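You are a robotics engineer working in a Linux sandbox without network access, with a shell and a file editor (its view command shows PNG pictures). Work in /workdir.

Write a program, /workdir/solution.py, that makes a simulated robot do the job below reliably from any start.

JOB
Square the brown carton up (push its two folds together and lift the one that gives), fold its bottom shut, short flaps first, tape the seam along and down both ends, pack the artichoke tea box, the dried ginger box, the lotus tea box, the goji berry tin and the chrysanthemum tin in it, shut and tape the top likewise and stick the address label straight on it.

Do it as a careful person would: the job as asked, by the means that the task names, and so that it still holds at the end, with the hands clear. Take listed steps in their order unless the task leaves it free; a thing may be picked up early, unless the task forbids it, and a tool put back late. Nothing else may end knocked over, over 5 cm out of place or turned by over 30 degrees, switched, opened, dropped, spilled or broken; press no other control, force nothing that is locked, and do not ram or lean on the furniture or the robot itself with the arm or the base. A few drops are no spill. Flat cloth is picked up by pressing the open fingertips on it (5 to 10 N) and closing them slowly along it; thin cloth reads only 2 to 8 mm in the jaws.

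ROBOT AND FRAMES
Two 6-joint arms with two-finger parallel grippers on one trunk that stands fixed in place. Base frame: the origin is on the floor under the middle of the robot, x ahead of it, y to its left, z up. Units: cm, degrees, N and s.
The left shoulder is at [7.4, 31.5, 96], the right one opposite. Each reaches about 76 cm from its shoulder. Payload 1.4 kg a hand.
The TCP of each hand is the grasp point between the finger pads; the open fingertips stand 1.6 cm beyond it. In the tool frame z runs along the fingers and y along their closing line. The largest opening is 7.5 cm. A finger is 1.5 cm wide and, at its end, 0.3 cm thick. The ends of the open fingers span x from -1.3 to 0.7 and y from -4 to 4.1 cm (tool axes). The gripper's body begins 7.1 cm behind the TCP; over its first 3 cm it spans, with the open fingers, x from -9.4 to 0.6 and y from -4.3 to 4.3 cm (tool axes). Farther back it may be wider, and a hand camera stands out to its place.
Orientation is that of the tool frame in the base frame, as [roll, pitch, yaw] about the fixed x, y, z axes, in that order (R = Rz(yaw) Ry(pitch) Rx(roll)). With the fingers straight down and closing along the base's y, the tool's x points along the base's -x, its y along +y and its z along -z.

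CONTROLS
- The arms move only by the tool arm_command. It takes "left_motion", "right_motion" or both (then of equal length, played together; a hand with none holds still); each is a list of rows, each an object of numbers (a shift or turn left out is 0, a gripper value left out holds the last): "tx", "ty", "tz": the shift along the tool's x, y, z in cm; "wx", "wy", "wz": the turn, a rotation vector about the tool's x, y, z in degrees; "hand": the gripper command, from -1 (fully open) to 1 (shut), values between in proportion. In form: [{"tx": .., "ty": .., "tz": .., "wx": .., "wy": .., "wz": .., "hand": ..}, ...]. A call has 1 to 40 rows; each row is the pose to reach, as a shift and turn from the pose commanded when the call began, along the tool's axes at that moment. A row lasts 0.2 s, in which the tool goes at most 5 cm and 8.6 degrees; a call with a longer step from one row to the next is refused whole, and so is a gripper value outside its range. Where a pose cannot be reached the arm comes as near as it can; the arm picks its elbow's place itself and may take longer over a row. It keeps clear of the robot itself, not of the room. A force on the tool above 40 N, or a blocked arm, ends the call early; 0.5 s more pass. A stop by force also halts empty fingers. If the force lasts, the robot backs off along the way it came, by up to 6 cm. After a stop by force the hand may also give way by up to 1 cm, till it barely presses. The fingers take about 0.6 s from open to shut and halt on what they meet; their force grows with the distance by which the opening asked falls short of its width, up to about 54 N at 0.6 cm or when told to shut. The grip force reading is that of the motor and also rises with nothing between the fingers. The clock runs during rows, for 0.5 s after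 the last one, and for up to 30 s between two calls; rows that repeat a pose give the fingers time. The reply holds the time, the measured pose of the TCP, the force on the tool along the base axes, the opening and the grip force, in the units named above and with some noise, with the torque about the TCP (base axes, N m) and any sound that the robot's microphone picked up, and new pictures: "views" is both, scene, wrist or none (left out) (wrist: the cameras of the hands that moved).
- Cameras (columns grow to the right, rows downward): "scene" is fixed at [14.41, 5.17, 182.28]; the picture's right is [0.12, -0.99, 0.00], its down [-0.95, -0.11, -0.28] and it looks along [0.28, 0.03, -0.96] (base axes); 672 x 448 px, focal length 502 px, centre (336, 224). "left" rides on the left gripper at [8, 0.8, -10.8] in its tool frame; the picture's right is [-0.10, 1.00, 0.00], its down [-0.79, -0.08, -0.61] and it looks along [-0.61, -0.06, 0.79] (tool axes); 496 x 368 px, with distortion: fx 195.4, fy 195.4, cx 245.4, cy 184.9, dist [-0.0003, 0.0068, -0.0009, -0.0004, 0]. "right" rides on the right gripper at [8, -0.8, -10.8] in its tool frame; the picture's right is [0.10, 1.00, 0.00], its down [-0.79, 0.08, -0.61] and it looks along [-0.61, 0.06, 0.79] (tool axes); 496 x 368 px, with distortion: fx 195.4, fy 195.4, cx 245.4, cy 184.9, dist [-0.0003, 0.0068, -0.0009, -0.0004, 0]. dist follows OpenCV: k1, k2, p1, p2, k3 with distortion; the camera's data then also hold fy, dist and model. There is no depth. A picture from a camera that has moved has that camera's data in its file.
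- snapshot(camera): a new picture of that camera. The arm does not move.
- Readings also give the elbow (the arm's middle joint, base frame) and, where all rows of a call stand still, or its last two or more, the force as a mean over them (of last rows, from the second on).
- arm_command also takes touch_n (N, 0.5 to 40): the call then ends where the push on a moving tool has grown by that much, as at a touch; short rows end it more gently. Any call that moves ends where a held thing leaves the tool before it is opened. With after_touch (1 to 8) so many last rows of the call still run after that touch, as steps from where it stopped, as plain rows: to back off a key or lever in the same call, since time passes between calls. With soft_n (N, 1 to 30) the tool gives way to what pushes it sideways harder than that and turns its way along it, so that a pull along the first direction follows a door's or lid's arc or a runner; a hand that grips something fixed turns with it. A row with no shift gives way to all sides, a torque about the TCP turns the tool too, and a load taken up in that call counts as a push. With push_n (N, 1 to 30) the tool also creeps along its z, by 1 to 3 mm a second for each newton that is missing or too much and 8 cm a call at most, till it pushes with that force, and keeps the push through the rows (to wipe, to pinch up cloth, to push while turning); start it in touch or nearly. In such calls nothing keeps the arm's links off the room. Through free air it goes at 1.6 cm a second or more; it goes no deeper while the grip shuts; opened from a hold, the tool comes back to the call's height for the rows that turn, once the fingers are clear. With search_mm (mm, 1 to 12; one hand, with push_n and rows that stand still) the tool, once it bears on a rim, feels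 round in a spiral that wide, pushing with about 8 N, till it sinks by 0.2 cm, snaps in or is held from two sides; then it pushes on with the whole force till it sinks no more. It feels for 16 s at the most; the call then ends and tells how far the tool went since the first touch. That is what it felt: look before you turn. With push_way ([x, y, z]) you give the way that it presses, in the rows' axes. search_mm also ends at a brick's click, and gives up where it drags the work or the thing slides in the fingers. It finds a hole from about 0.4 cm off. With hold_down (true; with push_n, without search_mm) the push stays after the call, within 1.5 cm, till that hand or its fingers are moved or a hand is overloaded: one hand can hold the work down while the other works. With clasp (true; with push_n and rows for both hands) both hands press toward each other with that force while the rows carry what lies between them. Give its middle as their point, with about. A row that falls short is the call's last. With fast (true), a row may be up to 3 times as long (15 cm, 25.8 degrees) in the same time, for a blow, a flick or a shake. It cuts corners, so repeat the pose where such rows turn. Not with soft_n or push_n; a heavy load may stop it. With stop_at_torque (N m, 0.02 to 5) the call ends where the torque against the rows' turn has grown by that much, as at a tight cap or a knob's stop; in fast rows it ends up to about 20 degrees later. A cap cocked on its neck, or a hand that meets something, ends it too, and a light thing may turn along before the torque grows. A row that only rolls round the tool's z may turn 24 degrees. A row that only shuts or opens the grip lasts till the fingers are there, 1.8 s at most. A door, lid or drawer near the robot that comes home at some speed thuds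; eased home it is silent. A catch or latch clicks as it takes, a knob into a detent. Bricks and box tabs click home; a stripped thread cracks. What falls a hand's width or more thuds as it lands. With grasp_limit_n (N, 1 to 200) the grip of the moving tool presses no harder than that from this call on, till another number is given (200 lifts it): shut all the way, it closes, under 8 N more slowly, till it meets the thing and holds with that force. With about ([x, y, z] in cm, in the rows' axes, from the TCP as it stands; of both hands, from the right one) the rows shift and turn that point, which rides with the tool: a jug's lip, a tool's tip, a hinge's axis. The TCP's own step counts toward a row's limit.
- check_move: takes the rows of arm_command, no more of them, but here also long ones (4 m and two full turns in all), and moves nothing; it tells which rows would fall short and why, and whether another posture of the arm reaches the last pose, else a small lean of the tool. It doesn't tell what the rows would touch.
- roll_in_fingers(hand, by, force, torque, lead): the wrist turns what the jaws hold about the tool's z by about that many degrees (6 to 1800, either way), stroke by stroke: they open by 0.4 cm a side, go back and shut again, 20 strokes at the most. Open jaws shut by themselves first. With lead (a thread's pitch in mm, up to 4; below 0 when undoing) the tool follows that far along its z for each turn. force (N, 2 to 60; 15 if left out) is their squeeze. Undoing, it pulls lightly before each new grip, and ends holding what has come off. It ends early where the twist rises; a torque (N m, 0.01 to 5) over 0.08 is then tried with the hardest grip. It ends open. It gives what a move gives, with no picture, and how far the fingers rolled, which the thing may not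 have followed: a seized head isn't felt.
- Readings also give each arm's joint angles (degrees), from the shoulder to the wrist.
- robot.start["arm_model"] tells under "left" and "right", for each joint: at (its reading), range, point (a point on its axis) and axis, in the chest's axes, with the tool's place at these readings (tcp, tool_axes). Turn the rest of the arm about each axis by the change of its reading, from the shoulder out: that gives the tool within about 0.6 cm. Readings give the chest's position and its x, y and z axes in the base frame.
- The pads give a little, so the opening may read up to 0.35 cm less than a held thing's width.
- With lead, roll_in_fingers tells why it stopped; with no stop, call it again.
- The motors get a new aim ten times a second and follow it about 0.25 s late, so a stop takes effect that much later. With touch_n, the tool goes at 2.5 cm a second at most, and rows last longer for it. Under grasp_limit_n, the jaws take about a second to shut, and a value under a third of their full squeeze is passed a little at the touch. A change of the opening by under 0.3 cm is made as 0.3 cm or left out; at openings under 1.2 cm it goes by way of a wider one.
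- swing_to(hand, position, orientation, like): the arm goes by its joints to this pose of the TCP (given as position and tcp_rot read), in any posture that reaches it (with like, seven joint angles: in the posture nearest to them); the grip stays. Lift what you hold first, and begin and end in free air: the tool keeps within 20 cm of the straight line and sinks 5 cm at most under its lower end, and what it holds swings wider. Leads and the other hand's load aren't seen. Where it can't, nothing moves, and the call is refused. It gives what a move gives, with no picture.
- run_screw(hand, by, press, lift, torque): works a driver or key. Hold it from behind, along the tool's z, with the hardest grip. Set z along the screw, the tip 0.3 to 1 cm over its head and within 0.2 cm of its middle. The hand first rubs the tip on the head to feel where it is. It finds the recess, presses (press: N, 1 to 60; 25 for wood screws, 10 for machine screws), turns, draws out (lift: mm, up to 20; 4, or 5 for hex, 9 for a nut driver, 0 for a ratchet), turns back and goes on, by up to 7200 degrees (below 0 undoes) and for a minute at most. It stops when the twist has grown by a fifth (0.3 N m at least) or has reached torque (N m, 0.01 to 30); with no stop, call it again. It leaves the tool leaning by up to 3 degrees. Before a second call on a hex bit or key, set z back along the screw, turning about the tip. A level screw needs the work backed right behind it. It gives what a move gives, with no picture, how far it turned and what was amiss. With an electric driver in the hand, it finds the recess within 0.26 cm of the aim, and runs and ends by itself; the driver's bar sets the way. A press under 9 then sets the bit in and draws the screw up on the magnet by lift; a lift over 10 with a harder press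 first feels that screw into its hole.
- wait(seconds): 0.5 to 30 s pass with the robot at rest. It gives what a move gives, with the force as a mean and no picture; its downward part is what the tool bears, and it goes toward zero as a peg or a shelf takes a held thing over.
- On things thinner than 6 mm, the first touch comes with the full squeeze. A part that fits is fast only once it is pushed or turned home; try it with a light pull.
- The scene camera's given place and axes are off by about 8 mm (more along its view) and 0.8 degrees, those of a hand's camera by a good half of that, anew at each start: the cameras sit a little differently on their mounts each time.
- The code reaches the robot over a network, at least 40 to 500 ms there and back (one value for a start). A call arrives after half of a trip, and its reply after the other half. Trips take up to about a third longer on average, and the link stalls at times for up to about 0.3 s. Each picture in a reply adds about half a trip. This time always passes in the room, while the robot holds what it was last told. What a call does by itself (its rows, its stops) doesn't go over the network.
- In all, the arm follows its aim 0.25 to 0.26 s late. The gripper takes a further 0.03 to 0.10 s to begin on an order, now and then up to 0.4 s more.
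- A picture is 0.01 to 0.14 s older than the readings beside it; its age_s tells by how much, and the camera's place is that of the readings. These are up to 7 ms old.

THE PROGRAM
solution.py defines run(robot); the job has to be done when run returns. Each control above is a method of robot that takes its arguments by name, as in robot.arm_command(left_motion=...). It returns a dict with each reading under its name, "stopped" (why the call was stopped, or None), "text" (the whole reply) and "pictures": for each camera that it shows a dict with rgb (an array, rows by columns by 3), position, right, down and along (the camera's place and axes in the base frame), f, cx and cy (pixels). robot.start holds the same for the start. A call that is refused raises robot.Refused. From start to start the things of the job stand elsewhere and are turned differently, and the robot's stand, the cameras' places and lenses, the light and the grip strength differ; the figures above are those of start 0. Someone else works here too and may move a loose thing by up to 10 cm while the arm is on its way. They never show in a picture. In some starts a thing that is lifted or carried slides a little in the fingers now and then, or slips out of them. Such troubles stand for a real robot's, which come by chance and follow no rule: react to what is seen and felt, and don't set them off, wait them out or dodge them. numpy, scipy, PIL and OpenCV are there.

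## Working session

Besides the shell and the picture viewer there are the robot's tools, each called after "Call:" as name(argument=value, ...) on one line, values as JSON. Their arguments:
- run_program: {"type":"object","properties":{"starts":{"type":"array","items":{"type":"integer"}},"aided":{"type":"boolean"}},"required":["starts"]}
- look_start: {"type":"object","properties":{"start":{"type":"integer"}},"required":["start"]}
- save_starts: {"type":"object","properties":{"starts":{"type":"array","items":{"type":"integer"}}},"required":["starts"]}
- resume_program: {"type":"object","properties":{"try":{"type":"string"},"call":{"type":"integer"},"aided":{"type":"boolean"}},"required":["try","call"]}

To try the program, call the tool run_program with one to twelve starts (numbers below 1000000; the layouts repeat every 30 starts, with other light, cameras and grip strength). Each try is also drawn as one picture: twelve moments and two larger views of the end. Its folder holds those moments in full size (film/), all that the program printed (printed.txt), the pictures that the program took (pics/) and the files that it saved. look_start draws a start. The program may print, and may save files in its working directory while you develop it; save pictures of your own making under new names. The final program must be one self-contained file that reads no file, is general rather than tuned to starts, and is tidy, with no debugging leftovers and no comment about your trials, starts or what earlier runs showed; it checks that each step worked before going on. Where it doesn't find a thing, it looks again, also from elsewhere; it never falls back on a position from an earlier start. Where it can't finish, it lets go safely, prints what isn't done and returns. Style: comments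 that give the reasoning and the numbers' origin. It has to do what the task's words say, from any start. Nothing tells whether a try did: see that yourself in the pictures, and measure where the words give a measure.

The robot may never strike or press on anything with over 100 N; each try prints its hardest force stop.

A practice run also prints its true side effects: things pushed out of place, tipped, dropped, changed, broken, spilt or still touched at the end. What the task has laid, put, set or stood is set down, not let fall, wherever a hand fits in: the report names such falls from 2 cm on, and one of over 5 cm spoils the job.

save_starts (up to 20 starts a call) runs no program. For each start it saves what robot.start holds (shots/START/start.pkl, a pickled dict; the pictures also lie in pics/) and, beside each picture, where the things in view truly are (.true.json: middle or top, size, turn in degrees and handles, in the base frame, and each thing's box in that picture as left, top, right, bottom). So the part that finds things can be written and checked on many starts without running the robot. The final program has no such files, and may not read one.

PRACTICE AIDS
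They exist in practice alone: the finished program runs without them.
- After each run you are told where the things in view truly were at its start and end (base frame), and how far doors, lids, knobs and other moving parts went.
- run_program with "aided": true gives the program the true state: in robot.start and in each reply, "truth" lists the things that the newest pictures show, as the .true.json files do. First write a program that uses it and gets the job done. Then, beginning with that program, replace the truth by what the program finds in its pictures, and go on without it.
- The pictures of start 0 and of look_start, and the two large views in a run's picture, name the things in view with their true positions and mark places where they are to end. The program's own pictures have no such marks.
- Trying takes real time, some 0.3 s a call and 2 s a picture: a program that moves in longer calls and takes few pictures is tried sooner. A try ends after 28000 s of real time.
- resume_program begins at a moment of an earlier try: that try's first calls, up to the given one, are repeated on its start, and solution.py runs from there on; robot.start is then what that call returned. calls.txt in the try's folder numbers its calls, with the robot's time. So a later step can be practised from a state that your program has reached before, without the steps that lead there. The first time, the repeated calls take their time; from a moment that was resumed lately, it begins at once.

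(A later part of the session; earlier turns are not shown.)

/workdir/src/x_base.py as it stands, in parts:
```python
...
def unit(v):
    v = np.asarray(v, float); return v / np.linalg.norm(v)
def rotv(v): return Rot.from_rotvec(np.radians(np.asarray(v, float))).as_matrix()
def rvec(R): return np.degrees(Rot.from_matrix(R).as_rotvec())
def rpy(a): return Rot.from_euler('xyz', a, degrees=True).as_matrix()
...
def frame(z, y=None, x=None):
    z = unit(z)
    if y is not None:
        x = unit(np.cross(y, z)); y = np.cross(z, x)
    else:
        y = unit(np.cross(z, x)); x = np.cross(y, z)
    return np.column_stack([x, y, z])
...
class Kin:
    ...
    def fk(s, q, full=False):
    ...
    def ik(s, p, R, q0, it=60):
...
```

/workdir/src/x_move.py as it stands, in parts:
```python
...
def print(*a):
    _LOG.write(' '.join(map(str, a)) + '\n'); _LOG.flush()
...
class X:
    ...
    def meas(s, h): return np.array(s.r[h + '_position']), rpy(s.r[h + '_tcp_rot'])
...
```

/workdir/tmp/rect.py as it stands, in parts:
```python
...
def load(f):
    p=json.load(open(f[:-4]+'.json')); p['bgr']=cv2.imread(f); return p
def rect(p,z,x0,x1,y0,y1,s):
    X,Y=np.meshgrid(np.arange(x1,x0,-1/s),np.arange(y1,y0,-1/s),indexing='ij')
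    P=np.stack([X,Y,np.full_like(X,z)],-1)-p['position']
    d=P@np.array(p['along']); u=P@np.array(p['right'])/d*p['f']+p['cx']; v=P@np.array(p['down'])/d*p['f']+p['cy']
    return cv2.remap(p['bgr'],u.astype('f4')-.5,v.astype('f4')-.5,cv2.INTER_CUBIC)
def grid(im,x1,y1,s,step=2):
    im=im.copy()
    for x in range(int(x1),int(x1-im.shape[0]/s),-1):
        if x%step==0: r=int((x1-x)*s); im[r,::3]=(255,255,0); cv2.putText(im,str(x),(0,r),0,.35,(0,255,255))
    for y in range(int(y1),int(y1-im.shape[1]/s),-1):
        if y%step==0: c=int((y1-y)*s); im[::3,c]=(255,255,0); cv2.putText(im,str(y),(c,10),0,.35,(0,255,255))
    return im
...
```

View /workdir/tmp/a.png

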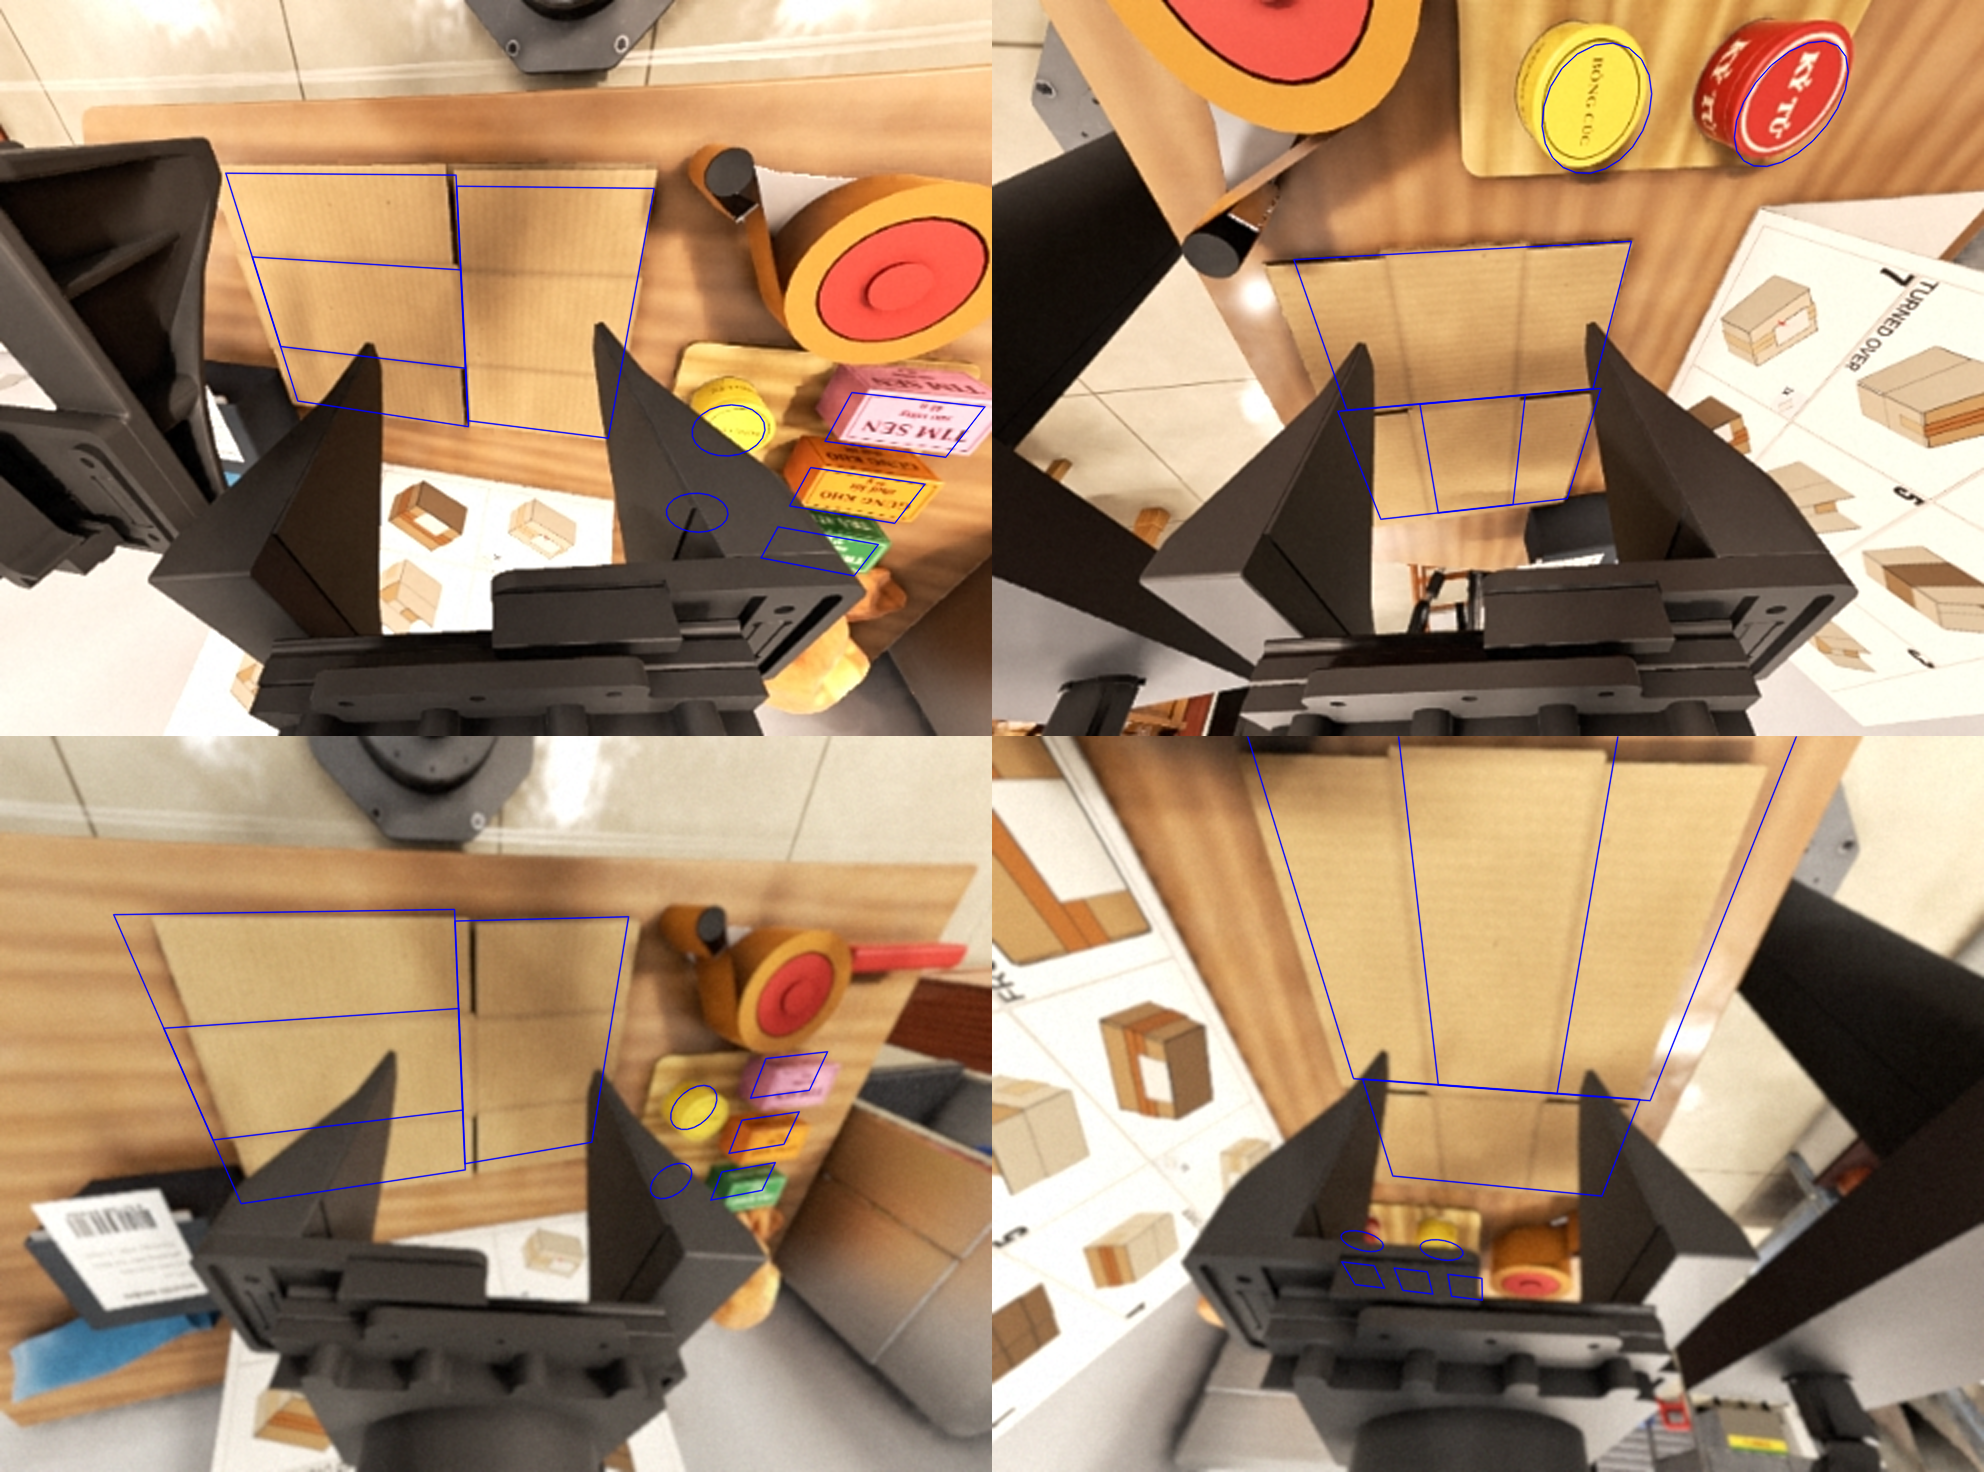

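```bash
cd /workdir; cat > tmp/pnp.py <<'E'
import sys; sys.path.insert(0,'/workdir/tmp'); from rect import *
from scipy.optimize import least_squares
from scipy.ndimage import map_coordinates
def cam(p):
    R=np.column_stack([p['right'],p['down'],p['along']]); u,_,vt=np.linalg.svd(R); return np.array(p['position']),u@vt
def pr(p,c,R,P,k=1):
    Q=(P-c)@R; return Q[...,:2]/Q[...,2:]*p['f']*k+[p['cx'],p['cy']]
def fit(p,segs,x0=np.zeros(6),rs=(14,10,7,5,3,2,2)):
    lab=cv2.cvtColor(cv2.GaussianBlur(p['bgr'],(0,0),.8).astype('f4')/255,cv2.COLOR_BGR2Lab); dark=cv2.dilate(cv2.morphologyEx((p['bgr'].max(2)<105).astype('u1'),cv2.MORPH_OPEN,np.ones((7,7))),np.ones((7,7)))
    P=[];D=[]
    for a,b in segs:
        a,b=np.array(a,float),np.array(b,float); n=max(1,int(np.linalg.norm(a-b)/.7))
        for t in (np.arange(n)+.5)/n: P.append(a+(b-a)*t); D.append(unit(b-a))
    P=np.array(P);D=np.array(D); c0,R0=cam(p); x=x0.copy()
    f=lambda x,P:pr(p,c0+R0@x[:3],R0@rotv(x[3:]),P)
    for r in rs:
        u=f(x,P); t=f(x,P+.1*D)-u; t/=np.linalg.norm(t,axis=1)[:,None]; n=t[:,::-1]*[1,-1]
        ok=(u[:,0]>4)&(u[:,0]<492)&(u[:,1]>4)&(u[:,1]<364); ok[ok]&=dark[u[ok,1].astype(int),u[ok,0].astype(int)]==0
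        s=np.arange(-r-1,r+1.1,.5); g=0
        pts=u[:,None]+s[None,:,None]*n[:,None]
        pf=np.stack([sum(map_coordinates(lab[...,k],[pts[...,1]-.5+w*t[:,1:],pts[...,0]-.5+w*t[:,:1]],order=1,mode='nearest') for w in(-2,0,2)) for k in range(3)],-1)
        g=np.linalg.norm((pf[:,4:]-pf[:,:-4])*[.5,1.5,1],axis=2); k=g.argmax(1); m=u+s[2:-2][k][:,None]*n
        res=least_squares(lambda x:np.r_[((f(x,P)-m)*n).sum(1)[ok],x[:3]/1.,x[3:]/4],x,loss='cauchy',f_scale=max(.5,r/5)); x=res.x
    return x,np.median(abs(res.fun)),P[ok],f
def S27():
    pl=lambda *P:list(zip(P[:-1],P[1:]))
    s=pl((34.2,-3.2,75.25),(34.2,-25,75.25),(59.4,-25,75.25),(59.4,-3.2,75.25))+pl((34.2,-2.5,74.35),(34.2,12,74.35),(59.4,12,74.35),(59.4,-2.5,74.35))
    s+=pl((34.5,-2.75,75.2),(41.7,-2.75,75.2))+pl((52,-2.75,75.2),(59,-2.75,75.2))
    s+=pl((67.8,16,74.8),(47.8,16,74.8),(47.8,36,74.8))+pl((32,-35,74),(32,12,74))
    for x in(62.8,52.8): s+=pl(*[(x+2.65*math.cos(a),20.7+2.65*math.sin(a),78.6) for a in np.arange(0,6.4,.3)])
    return s
if __name__=='__main__':
    ims=[]
    for f in ['002_left','004_left','006_left','011_left','014_right','017_right','019_right','025_right']:
        p=load('/workdir/runs/007_start27/pics/%s.png'%f); best=None; rng=np.random.default_rng(0)
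        for k in range(25):
            r=fit(p,S27(),np.r_[0,0,.8 if 'left' in f else -.9,0,0,0]+rng.normal(size=6)*[.4,.4,.4,2,2,2])
            if best is None or r[1]<best[1]: best=r
        x,e,P,fn=best; print(f,x.round(2),round(e,2))
        im=cv2.resize(p['bgr'],None,fx=1,fy=1)
        for u in fn(x,P): cv2.circle(im,tuple(np.int32((u-.5)*16)),12,(255,0,0),-1,cv2.LINE_AA,4)
        ims.append(im)
    cv2.imwrite('/workdir/tmp/a.png',np.vstack([np.hstack(ims[:4]),np.hstack(ims[4:])]))
E
python3 tmp/pnp.py
```

```text
002_left [-0.14 -0.24  1.57 -0.36  0.34  0.69] 0.48
004_left [ 1.98 -0.05  5.46 -0.14 -2.42 -0.88] 0.62
006_left [ 0.14 -0.61  1.36 -0.29  0.88  0.97] 0.44
011_left [-0.13 -0.75  1.25 -0.97  0.08  0.51] 0.53
014_right [-0.69  1.56 -0.2   3.32 -0.88 -1.  ] 0.49
017_right [-0.03  0.74 -0.51  1.95 -0.93  0.64] 0.38
019_right [-1.3  -0.43  2.26  0.03  2.47  0.82] 0.43
025_right [ 0.18 -0.3  -1.09  0.56 -2.21 -0.63] 0.5
```

View /workdir/tmp/a.png

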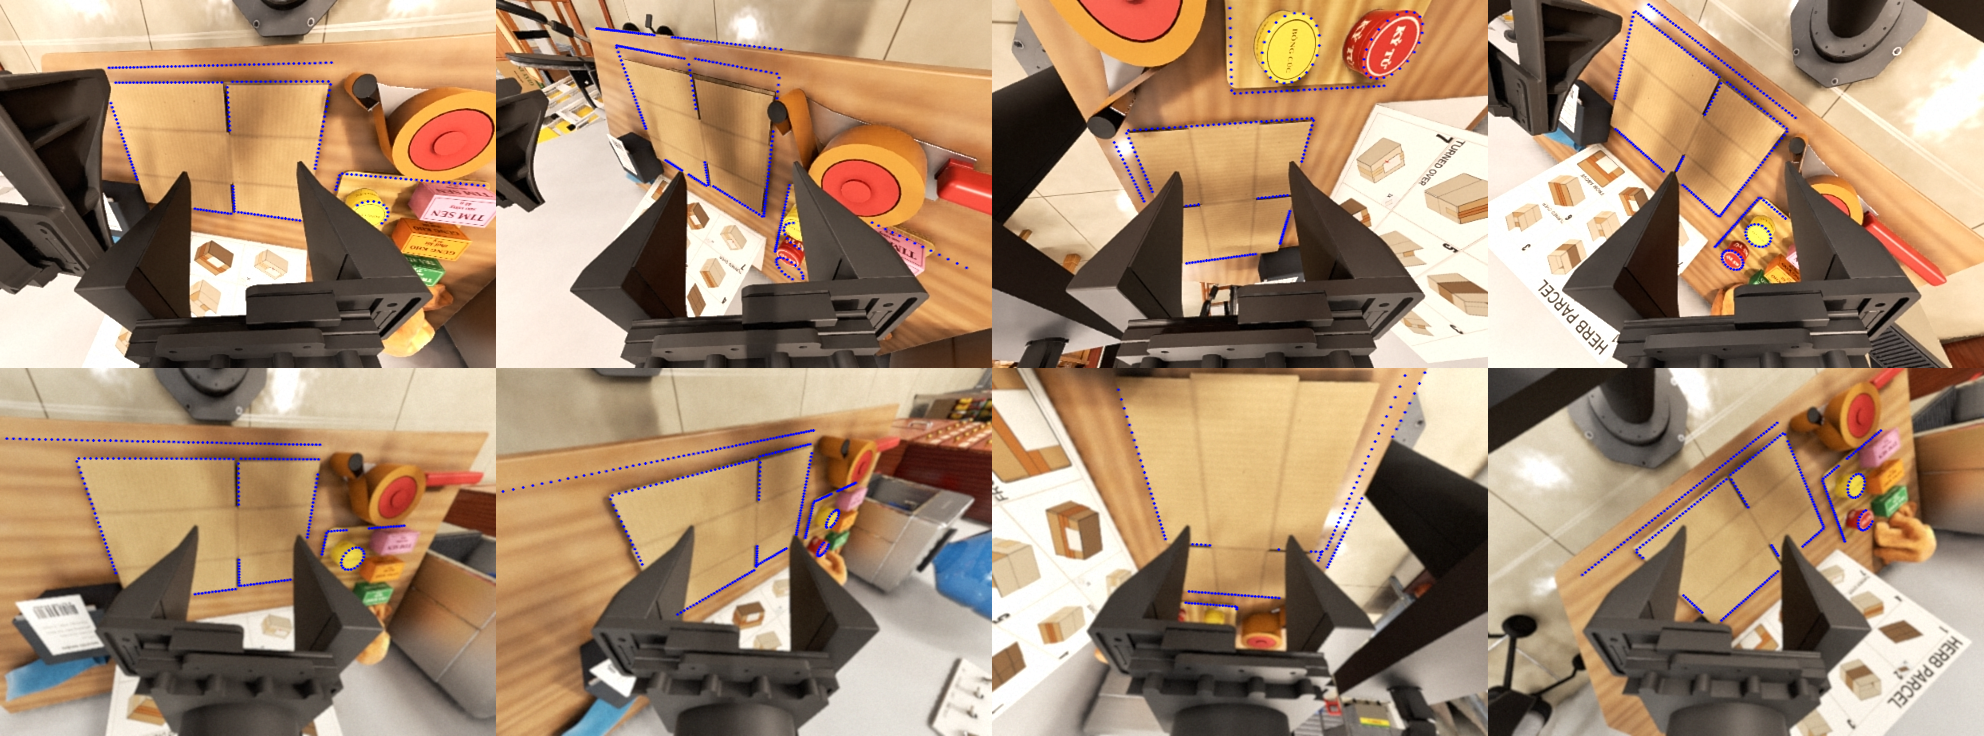

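```bash
cd /workdir; cat > tmp/sync.py <<'E'
import sys,pickle,glob; sys.path.insert(0,'/workdir/src'); from x_base import *
KP=np.array([80,80,80,10,10,10.])
for run in ['007_start26','007_start29']:
  st=pickle.load(open('shots/%s/start.pkl'%run.split('start')[1],'rb')); K={h:Kin(st,h) for h in('left','right')}
  for l in list(open('runs/%s/dat.jsonl'%run))[:9]:
    d=json.loads(l); r=d['r']; o=d['tag']
    for h in K:
        q=np.array(r[h+'_joint angles'])[J]; p,R,P,A=K[h].fk(q,True)
        F=np.array(r[h+'_wrist_force']); T=np.array(r[h+'_ft_torque'])
        tau=np.cross(A,(p-P)/100)@F+A@T
        p1,R1=K[h].fk(q-np.degrees(tau/KP)); pm=np.array(r[h+'_position']); Rm=rpy(r[h+'_tcp_rot'])
        o+=' | fk-read %s  cmd-meas %s est-cmd %s %.1f'%((p-pm).round(2),(d['cmd'][h][0]-pm).round(1),(pm+p1-p-d['cmd'][h][0]).round(2),np.linalg.norm(rvec(R1@R.T@Rm@np.array(d['cmd'][h][1]).T)))
    print(o)
print(st['arm_model']['left'])
E
python3 tmp/sync.py
```

```text
touch | fk-read [-0.08 -0.04 -0.03]  cmd-meas [ 0.  0. -0.] est-cmd [0.45 0.14 0.13] 1.0 | fk-read [-0.02 -0.02  0.01]  cmd-meas [0. 0. 0.] est-cmd [ 0.06 -0.02 -0.08] 0.3
f10 | fk-read [ 0.   -0.01  0.01]  cmd-meas [-0.3 -3.7  1.9] est-cmd [-1.93  0.03 -0.46] 4.4 | fk-read [ 0.02 -0.04  0.06]  cmd-meas [-1.5  3.1  1.5] est-cmd [-0.45  0.36 -0.05] 1.6
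f18 | fk-read [ 0.02  0.02 -0.03]  cmd-meas [-1.2 -6.6  3.7] est-cmd [ 0.31  0.32 -0.22] 1.0 | fk-read [-0.03 -0.05 -0.01]  cmd-meas [-3.   5.4  2.5] est-cmd [ 0.39  0.02 -0.17] 1.6
f22 | fk-read [0.   0.02 0.01]  cmd-meas [-1.8 -7.9  4.7] est-cmd [-0.72 -0.11 -0.15] 1.8 | fk-read [-0.02 -0.04  0.  ]  cmd-meas [-3.7  6.4  2.9] est-cmd [ 0.42 -0.3  -0.09] 1.6
f26 | fk-read [-0.03 -0.04  0.02]  cmd-meas [-2.2 -9.2  5.8] est-cmd [ 0.45 -0.27  0.61] 1.4 | fk-read [-0.03 -0.05  0.01]  cmd-meas [-4.8  7.2  3.1] est-cmd [-0.72  0.96  0.87] 3.3
th35 | fk-read [-0.05 -0.04 -0.04]  cmd-meas [ 0.2 -1.6  0.8] est-cmd [1.52 0.56 0.23] 3.5 | fk-read [-0.02 -0.02 -0.02]  cmd-meas [-0.5  1.4  0.6] est-cmd [-1.36  0.96  0.39] 4.8
th55 | fk-read [-0.02 -0.06  0.01]  cmd-meas [ 0.2 -1.6  0.8] est-cmd [1.22 0.51 0.27] 2.7 | fk-read [-0.01 -0.06 -0.03]  cmd-meas [-0.6  1.   0.5] est-cmd [-1.59  0.92  0.15] 5.2
th70 | fk-read [-0.06 -0.04 -0.05]  cmd-meas [ 0.2 -1.6  0.8] est-cmd [1.79 0.54 0.68] 3.9 | fk-read [ 0.03 -0.06 -0.02]  cmd-meas [-0.2  0.6  0.6] est-cmd [ 0.06  0.08 -0.39] 0.2
rel | fk-read [0.07 0.02 0.06]  cmd-meas [ 0.5 -0.9  0.6] est-cmd [ 0.15  0.4  -0.07] 0.7 | fk-read [ 0.01 -0.05 -0.  ]  cmd-meas [ 0.  -0.2  0. ] est-cmd [ 1.7  -0.91  0.37] 5.6
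at | fk-read [ 0.01 -0.02 -0.02]  cmd-meas [-0.1 -0.1 -0.2] est-cmd [-0.75  0.44 -0.43] 2.1 | fk-read [ 0.02 -0.04  0.03]  cmd-meas [0. 0. 0.] est-cmd [ 0.52  0.09 -0.11] 1.3
grip | fk-read [ 0.04 -0.06 -0.01]  cmd-meas [ 0.1  0.  -0.1] est-cmd [-0.48 -0.08 -0.16] 1.1 | fk-read [ 0.04 -0.    0.03]  cmd-meas [0. 0. 0.] est-cmd [-0.32 -0.22  0.06] 1.0
lift | fk-read [ 0.05 -0.01  0.01]  cmd-meas [0. 0. 0.] est-cmd [0.22 0.33 0.24] 0.8 | fk-read [ 0.02 -0.03  0.03]  cmd-meas [0. 0. 0.] est-cmd [ 0.19 -0.03 -0.04] 0.4
over | fk-read [ 0.   -0.02  0.03]  cmd-meas [ 0.1 -0.3  0. ] est-cmd [-0.36 -1.76  0.87] 5.3 | fk-read [ 0.04 -0.    0.03]  cmd-meas [-2.6 -0.6 -3.1] est-cmd [-0.47 -0.84 -0.19] 1.9
touch | fk-read [-0.   -0.02 -0.03]  cmd-meas [ 0.1 -0.1 -0.1] est-cmd [-0.28 -0.15 -0.39] 1.0 | fk-read [0.03 0.03 0.03]  cmd-meas [-2.6 -0.7 -3.1] est-cmd [-0.43  0.35  0.01] 1.1
press | fk-read [ 0.   -0.04 -0.  ]  cmd-meas [ 0.1 -0.1  0. ] est-cmd [-0.17  0.14 -0.64] 1.5 | fk-read [0.03 0.03 0.03]  cmd-meas [-2.6 -0.7 -3.1] est-cmd [ 0.34 -0.09  0.18] 0.9
draw | fk-read [ 0.    0.04 -0.03]  cmd-meas [0.  0.1 0.4] est-cmd [0.29 0.25 0.77] 2.7 | fk-read [0.03 0.03 0.03]  cmd-meas [-2.6 -0.7 -3.1] est-cmd [-1.17 -0.31 -0.38] 2.2
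draw | fk-read [0.04 0.03 0.01]  cmd-meas [0.1 0.  0.3] est-cmd [0.29 0.4  0.68] 2.5 | fk-read [0.02 0.03 0.03]  cmd-meas [-2.6 -0.7 -3.1] est-cmd [-0.64  0.6   0.07] 1.9
draw | fk-read [ 0.02 -0.01 -0.02]  cmd-meas [0.  2.3 0.1] est-cmd [ 0.51 -2.67  3.35] 7.2 | fk-read [0.02 0.03 0.03]  cmd-meas [-2.6 -0.7 -3.1] est-cmd [-0.41 -0.16 -0.01] 0.7
{'at': [-47.05, 23.03, 0.0, 81.86, 74.35, 90.92, -46.96], 'range': [[-148.0, 173.0], [-88.0, 118.0], [0.0, 0.0], [2.0, 175.0], [-88.0, 88.0], [2.0, 178.0], [-118.0, 118.0]], 'point': [[6.0, 30.0, -4.09], [7.36, 31.46, 0.0], [7.36, 31.46, 0.0], [14.4, 39.02, 24.3], [31.58, 57.48, 23.8], [34.34, 60.44, 16.45], [31.64, 57.63, 12.87]], 'axis': [[0.0, 0.0, -1.0], [-0.7319, 0.6814, 0.0], [0.0, 0.0, 0.0], [-0.7319, 0.6814, 0.0], [-0.7319, 0.6814, 0.0], [0.6813, 0.7319, 0.0133], [0.0027, -0.0207, 0.9998]], 'slides': [False, False, False, False, False, False, False], 'tcp': [27.21, 57.89, -0.22], 'tool_axes': [[-1.0, -0.0017, 0.0026], [-0.0016, 0.9998, 0.0207], [-0.0027, 0.0207, -0.9998]]}
```

```bash
cd /workdir; cat > tmp/t1.py <<'E'
import sys; sys.path.insert(0,'/workdir/tmp'); from rect import *
a=[]
for f in ['runs/007_start29/pics/007_scene.png','runs/007_start27/pics/027_scene.png']:
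    p=load(f)
    a.append(np.vstack([grid(rect(p,74,20,90,-65,60,7),90,60,7,10),grid(rect(p,86.5,-15,30,-65,60,7),30,60,7,10)]))
cv2.imwrite('tmp/a.png',np.hstack(a))
E
python3 tmp/t1.py
```

```text
(no output)
```

View /workdir/tmp/a.png

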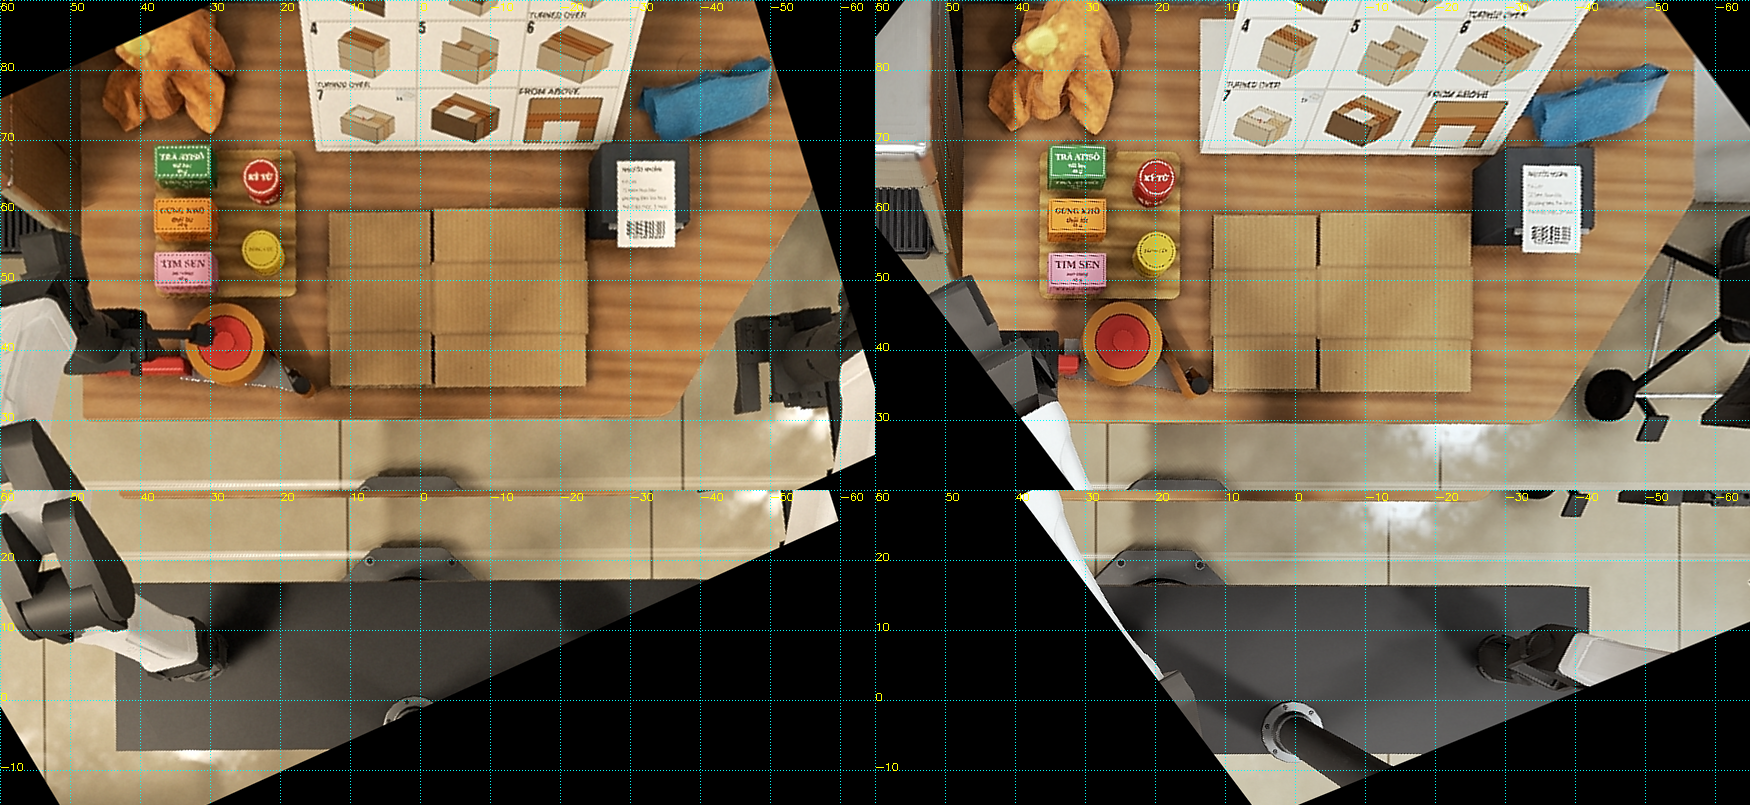

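```bash
cd /workdir
cat > tmp/reach.py <<'E'
import sys,pickle; sys.path.insert(0,'/workdir/src'); from x_base import *
st=pickle.load(open('/workdir/shots/29/start.pkl','rb')); K={h:Kin(st,h) for h in('left','right')}
DOWN = frame([0, 0, -1], y=[0, 1, 0])
def ori(yaw=0, pitch=0, roll=0, spin=0):
    return rotv([0, 0, yaw]) @ rotv([roll, 0, 0]) @ rotv([0, -pitch, 0]) @ DOWN @ rotv([0, 0, spin])
def solve(h,p,R,q0=None):
    k=K[h]; best=None
    az=-math.degrees(math.atan2(p[1]-k.pt[0][1],p[0]-k.pt[0][0]))
    for q in ([q0] if q0 is not None else [])+[[az,30,100,30,90,0],[az,30,100,-40,90,90],[az,30,100,-40,90,-90]]:
        q,e=k.ik(np.array(p,float),R,q)
        if best is None or e<best[1]: best=(q,e)
        if e<.05: break
    q,e=best; m=np.minimum(q-k.rng[:,0],k.rng[:,1]-q)
    return q,e,(m.min() if e<.05 else -e),m.argmin()+1
np.set_printoptions(suppress=True,linewidth=200,precision=1)
if __name__=='__main__':
  for al in (0,20,35):
    for psi in (90,65,45,25):
      o='al %d psi %d: '%(al,psi)
      for c in ((36,-8),(46,-8),(53,-8),(46,2)):
        w=(99,0)
        for top in (84.5,91.6):
            d=np.array([math.cos(math.radians(psi)),math.sin(math.radians(psi)),0]); Z=np.array([0,0,1.]); q=None
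            for s,dz,lean in ((-12.3,-5,-35),(-12,1,-25),(0,1.2,10),(12,1,45),(12.3,-5,45),(12.3,-5,-10)):
                u=-Z*math.cos(math.radians(lean))-d*math.sin(math.radians(lean)); ww=np.cross(u,-d); ww/=np.linalg.norm(ww); v=np.cross(ww,u)
                R=frame(-ww*math.cos(math.radians(al))+u*math.sin(math.radians(al)),y=-v)
                p=np.r_[c,top+dz]+s*d-19*u+3.1*v
                q,e,m,j=solve('left',p,R,q)
                if m<w[0]: w=(m,j,top,s,lean)
        o+=' | %s %.0f j%d z%.0f s%.0f l%d'%(c,*w)
      print(o)
E
python3 tmp/reach.py
```

```text
al 0 psi 90:  | (36, -8) -6 j5 z92 s-12 l-35 | (46, -8) -9 j5 z92 s-12 l-35 | (53, -8) -11 j5 z92 s-12 l-35 | (46, 2) -0 j3 z92 s-12 l-35
al 0 psi 65:  | (36, -8) 8 j4 z84 s12 l45 | (46, -8) 19 j4 z84 s12 l45 | (53, -8) 26 j3 z92 s-12 l-35 | (46, 2) 18 j4 z84 s12 l45
al 0 psi 45:  | (36, -8) 20 j4 z84 s12 l45 | (46, -8) 30 j4 z84 s12 l-10 | (53, -8) 34 j4 z84 s-12 l-35 | (46, 2) 17 j4 z84 s-12 l-35
al 0 psi 25:  | (36, -8) 14 j4 z84 s-12 l-35 | (46, -8) 14 j4 z84 s-12 l-35 | (53, -8) -6 j3 z92 s12 l45 | (46, 2) 2 j4 z84 s-12 l-35
al 20 psi 90:  | (36, -8) -13 j3 z92 s-12 l-35 | (46, -8) -14 j3 z84 s-12 l-35 | (53, -8) -16 j5 z92 s-12 l-35 | (46, 2) -7 j3 z92 s-12 l-35
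al 20 psi 65:  | (36, -8) -4 j5 z92 s-12 l-35 | (46, -8) -4 j3 z92 s-12 l-35 | (53, -8) -5 j3 z92 s-12 l-25 | (46, 2) 31 j5 z84 s-12 l-35
al 20 psi 45:  | (36, -8) 32 j5 z92 s-12 l-35 | (46, -8) 38 j5 z92 s12 l45 | (53, -8) -2 j3 z92 s12 l45 | (46, 2) 28 j5 z92 s12 l45
al 20 psi 25:  | (36, -8) 26 j5 z84 s12 l45 | (46, -8) -6 j3 z92 s12 l45 | (53, -8) -11 j5 z92 s12 l45 | (46, 2) -6 j3 z92 s12 l45
al 35 psi 90:  | (36, -8) -18 j3 z92 s-12 l-35 | (46, -8) -19 j3 z92 s-12 l-35 | (53, -8) -20 j5 z92 s-12 l-35 | (46, 2) -13 j3 z92 s-12 l-35
al 35 psi 65:  | (36, -8) -7 j3 z84 s-12 l-35 | (46, -8) -10 j3 z92 s-12 l-35 | (53, -8) -9 j3 z84 s-12 l-35 | (46, 2) -3 j3 z92 s-12 l-25
al 35 psi 45:  | (36, -8) -1 j3 z92 s-12 l-25 | (46, -8) -3 j3 z92 s12 l45 | (53, -8) -8 j3 z92 s12 l45 | (46, 2) -4 j3 z92 s12 l45
al 35 psi 25:  | (36, -8) -5 j3 z92 s12 l45 | (46, -8) -12 j5 z92 s12 l45 | (53, -8) -14 j3 z92 s12 l45 | (46, 2) -12 j3 z92 s12 l45
```

Call:
save_starts(starts=[59,89,119,149,179,209,239,269,299,329,359])

```text
shots/59: start.pkl, pics/000_scene.true.json, pics/000_right.true.json, pics/000_left.true.json
shots/89: start.pkl, pics/000_scene.true.json, pics/000_right.true.json, pics/000_left.true.json
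shots/119: start.pkl, pics/000_scene.true.json, pics/000_right.true.json, pics/000_left.true.json
shots/149: start.pkl, pics/000_scene.true.json, pics/000_right.true.json, pics/000_left.true.json
shots/179: start.pkl, pics/000_scene.true.json, pics/000_right.true.json, pics/000_left.true.json
shots/209: start.pkl, pics/000_scene.true.json, pics/000_right.true.json, pics/000_left.true.json
shots/239: start.pkl, pics/000_scene.true.json, pics/000_right.true.json, pics/000_left.true.json
shots/269: start.pkl, pics/000_scene.true.json, pics/000_right.true.json, pics/000_left.true.json
shots/299: start.pkl, pics/000_scene.true.json, pics/000_right.true.json, pics/000_left.true.json
shots/329: start.pkl, pics/000_scene.true.json, pics/000_right.true.json, pics/000_left.true.json
shots/359: start.pkl, pics/000_scene.true.json, pics/000_right.true.json, pics/000_left.true.json
```

```bash
cd /workdir; python3 - <<'E'
import pickle,json,numpy as np
FP={}
for s in range(29,360,30):
    st=pickle.load(open('shots/%d/start.pkl'%s,'rb'))
    T={t['name']:t for t in json.load(open('shots/%d/pics/000_scene.true.json'%s))}
    FP[s]=list(st['pictures']['scene']['position'])
    print(s,np.round(st['pictures']['scene']['position'],1),st['left_position'],st['right_position'],[ (T[n]['centre'],T[n]['yaw']) for n in ('brown carton','red tape gun','label feeder') if n in T])
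E
```

```text
Traceback (most recent call last):
  File "<stdin>", line 5, in <module>
TypeError: string indices must be integers, not 'str'
```

```bash
cd /workdir; python3 - <<'E'
import pickle,json,numpy as np
FP={}
for s in range(29,360,30):
    st=pickle.load(open('shots/%d/start.pkl'%s,'rb'))
    T={t['name']:t for t in json.load(open('shots/%d/pics/000_scene.true.json'%s))['things']}
    FP[s]=list(st['pictures']['scene']['position'])
    print(s,np.round(st['pictures']['scene']['position'],1),st['left_position'],st['right_position'],[ (T[n]['centre'],T[n]['yaw']) for n in ('brown carton','red tape gun','label feeder') if n in T])
E
```

```text
29 [ 20.4   2.1 185. ] [27.2, 57.88, 95.76] [29.13, -41.63, 95.39] [([46.8, 1.0, 74.2], -90.0), ([39.3, 29.0, 76.9], -90.0), ([60.3, -31.5, 77.7], -90.0)]
59 [ 14.   56.4 167.4] [27.38, 57.72, 95.78] [27.3, -2.77, 95.61] [([46.8, 1.0, 74.2], -90.0), ([39.3, 29.0, 76.9], -90.0)]
89 [ 26.    3.5 181.4] [22.43, 50.53, 95.6] [27.14, -3.78, 95.58] [([46.8, 1.0, 74.2], -90.0), ([39.3, 29.0, 76.9], -90.0)]
119 [ 17.9 -17.  178.9] [30.92, 24.5, 98.07] [29.14, -41.65, 95.38] [([39.3, 29.0, 76.9], -90.0), ([60.3, -31.5, 77.7], -90.0)]
149 [ 16.   36.9 176.8] [27.38, 57.7, 95.77] [27.29, -2.91, 95.62] [([46.8, 1.0, 74.2], -90.0), ([39.3, 29.0, 76.9], -90.0)]
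179 [ 17.2   1.3 182.7] [22.34, 50.2, 98.64] [29.16, -41.69, 98.95] [([46.8, 1.0, 74.2], -90.0), ([39.3, 29.0, 76.9], -90.0), ([60.3, -31.5, 77.7], -90.0)]
209 [ 24.4 -20.2 177.9] [21.76, 49.94, 102.01] [27.25, -3.14, 95.6] [([46.8, 1.0, 74.2], -90.0)]
239 [ 30.6 -62.7 146.9] [27.34, 57.73, 95.68] [27.1, -3.07, 95.68] [([46.8, 1.0, 74.2], -90.0)]
269 [ 15.  -59.6 194.8] [27.25, 57.98, 95.84] [26.31, -7.13, 100.84] [([46.8, 1.0, 74.2], -90.0), ([39.3, 29.0, 76.9], -90.0)]
299 [ 10.7  29.4 207.9] [29.88, 25.79, 95.64] [26.94, -4.29, 95.67] [([39.3, 29.0, 76.9], -90.0)]
329 [ 21.9  15.8 183.9] [22.17, 50.32, 102.0] [29.13, -41.64, 95.38] [([46.8, 1.0, 74.2], -90.0), ([39.3, 29.0, 76.9], -90.0), ([60.3, -31.5, 77.7], -90.0)]
359 [ 21.5   1.5 181.6] [27.39, 57.89, 95.71] [27.17, -2.4, 95.66] [([46.8, 1.0, 74.2], -90.0), ([39.3, 29.0, 76.9], -90.0)]
```

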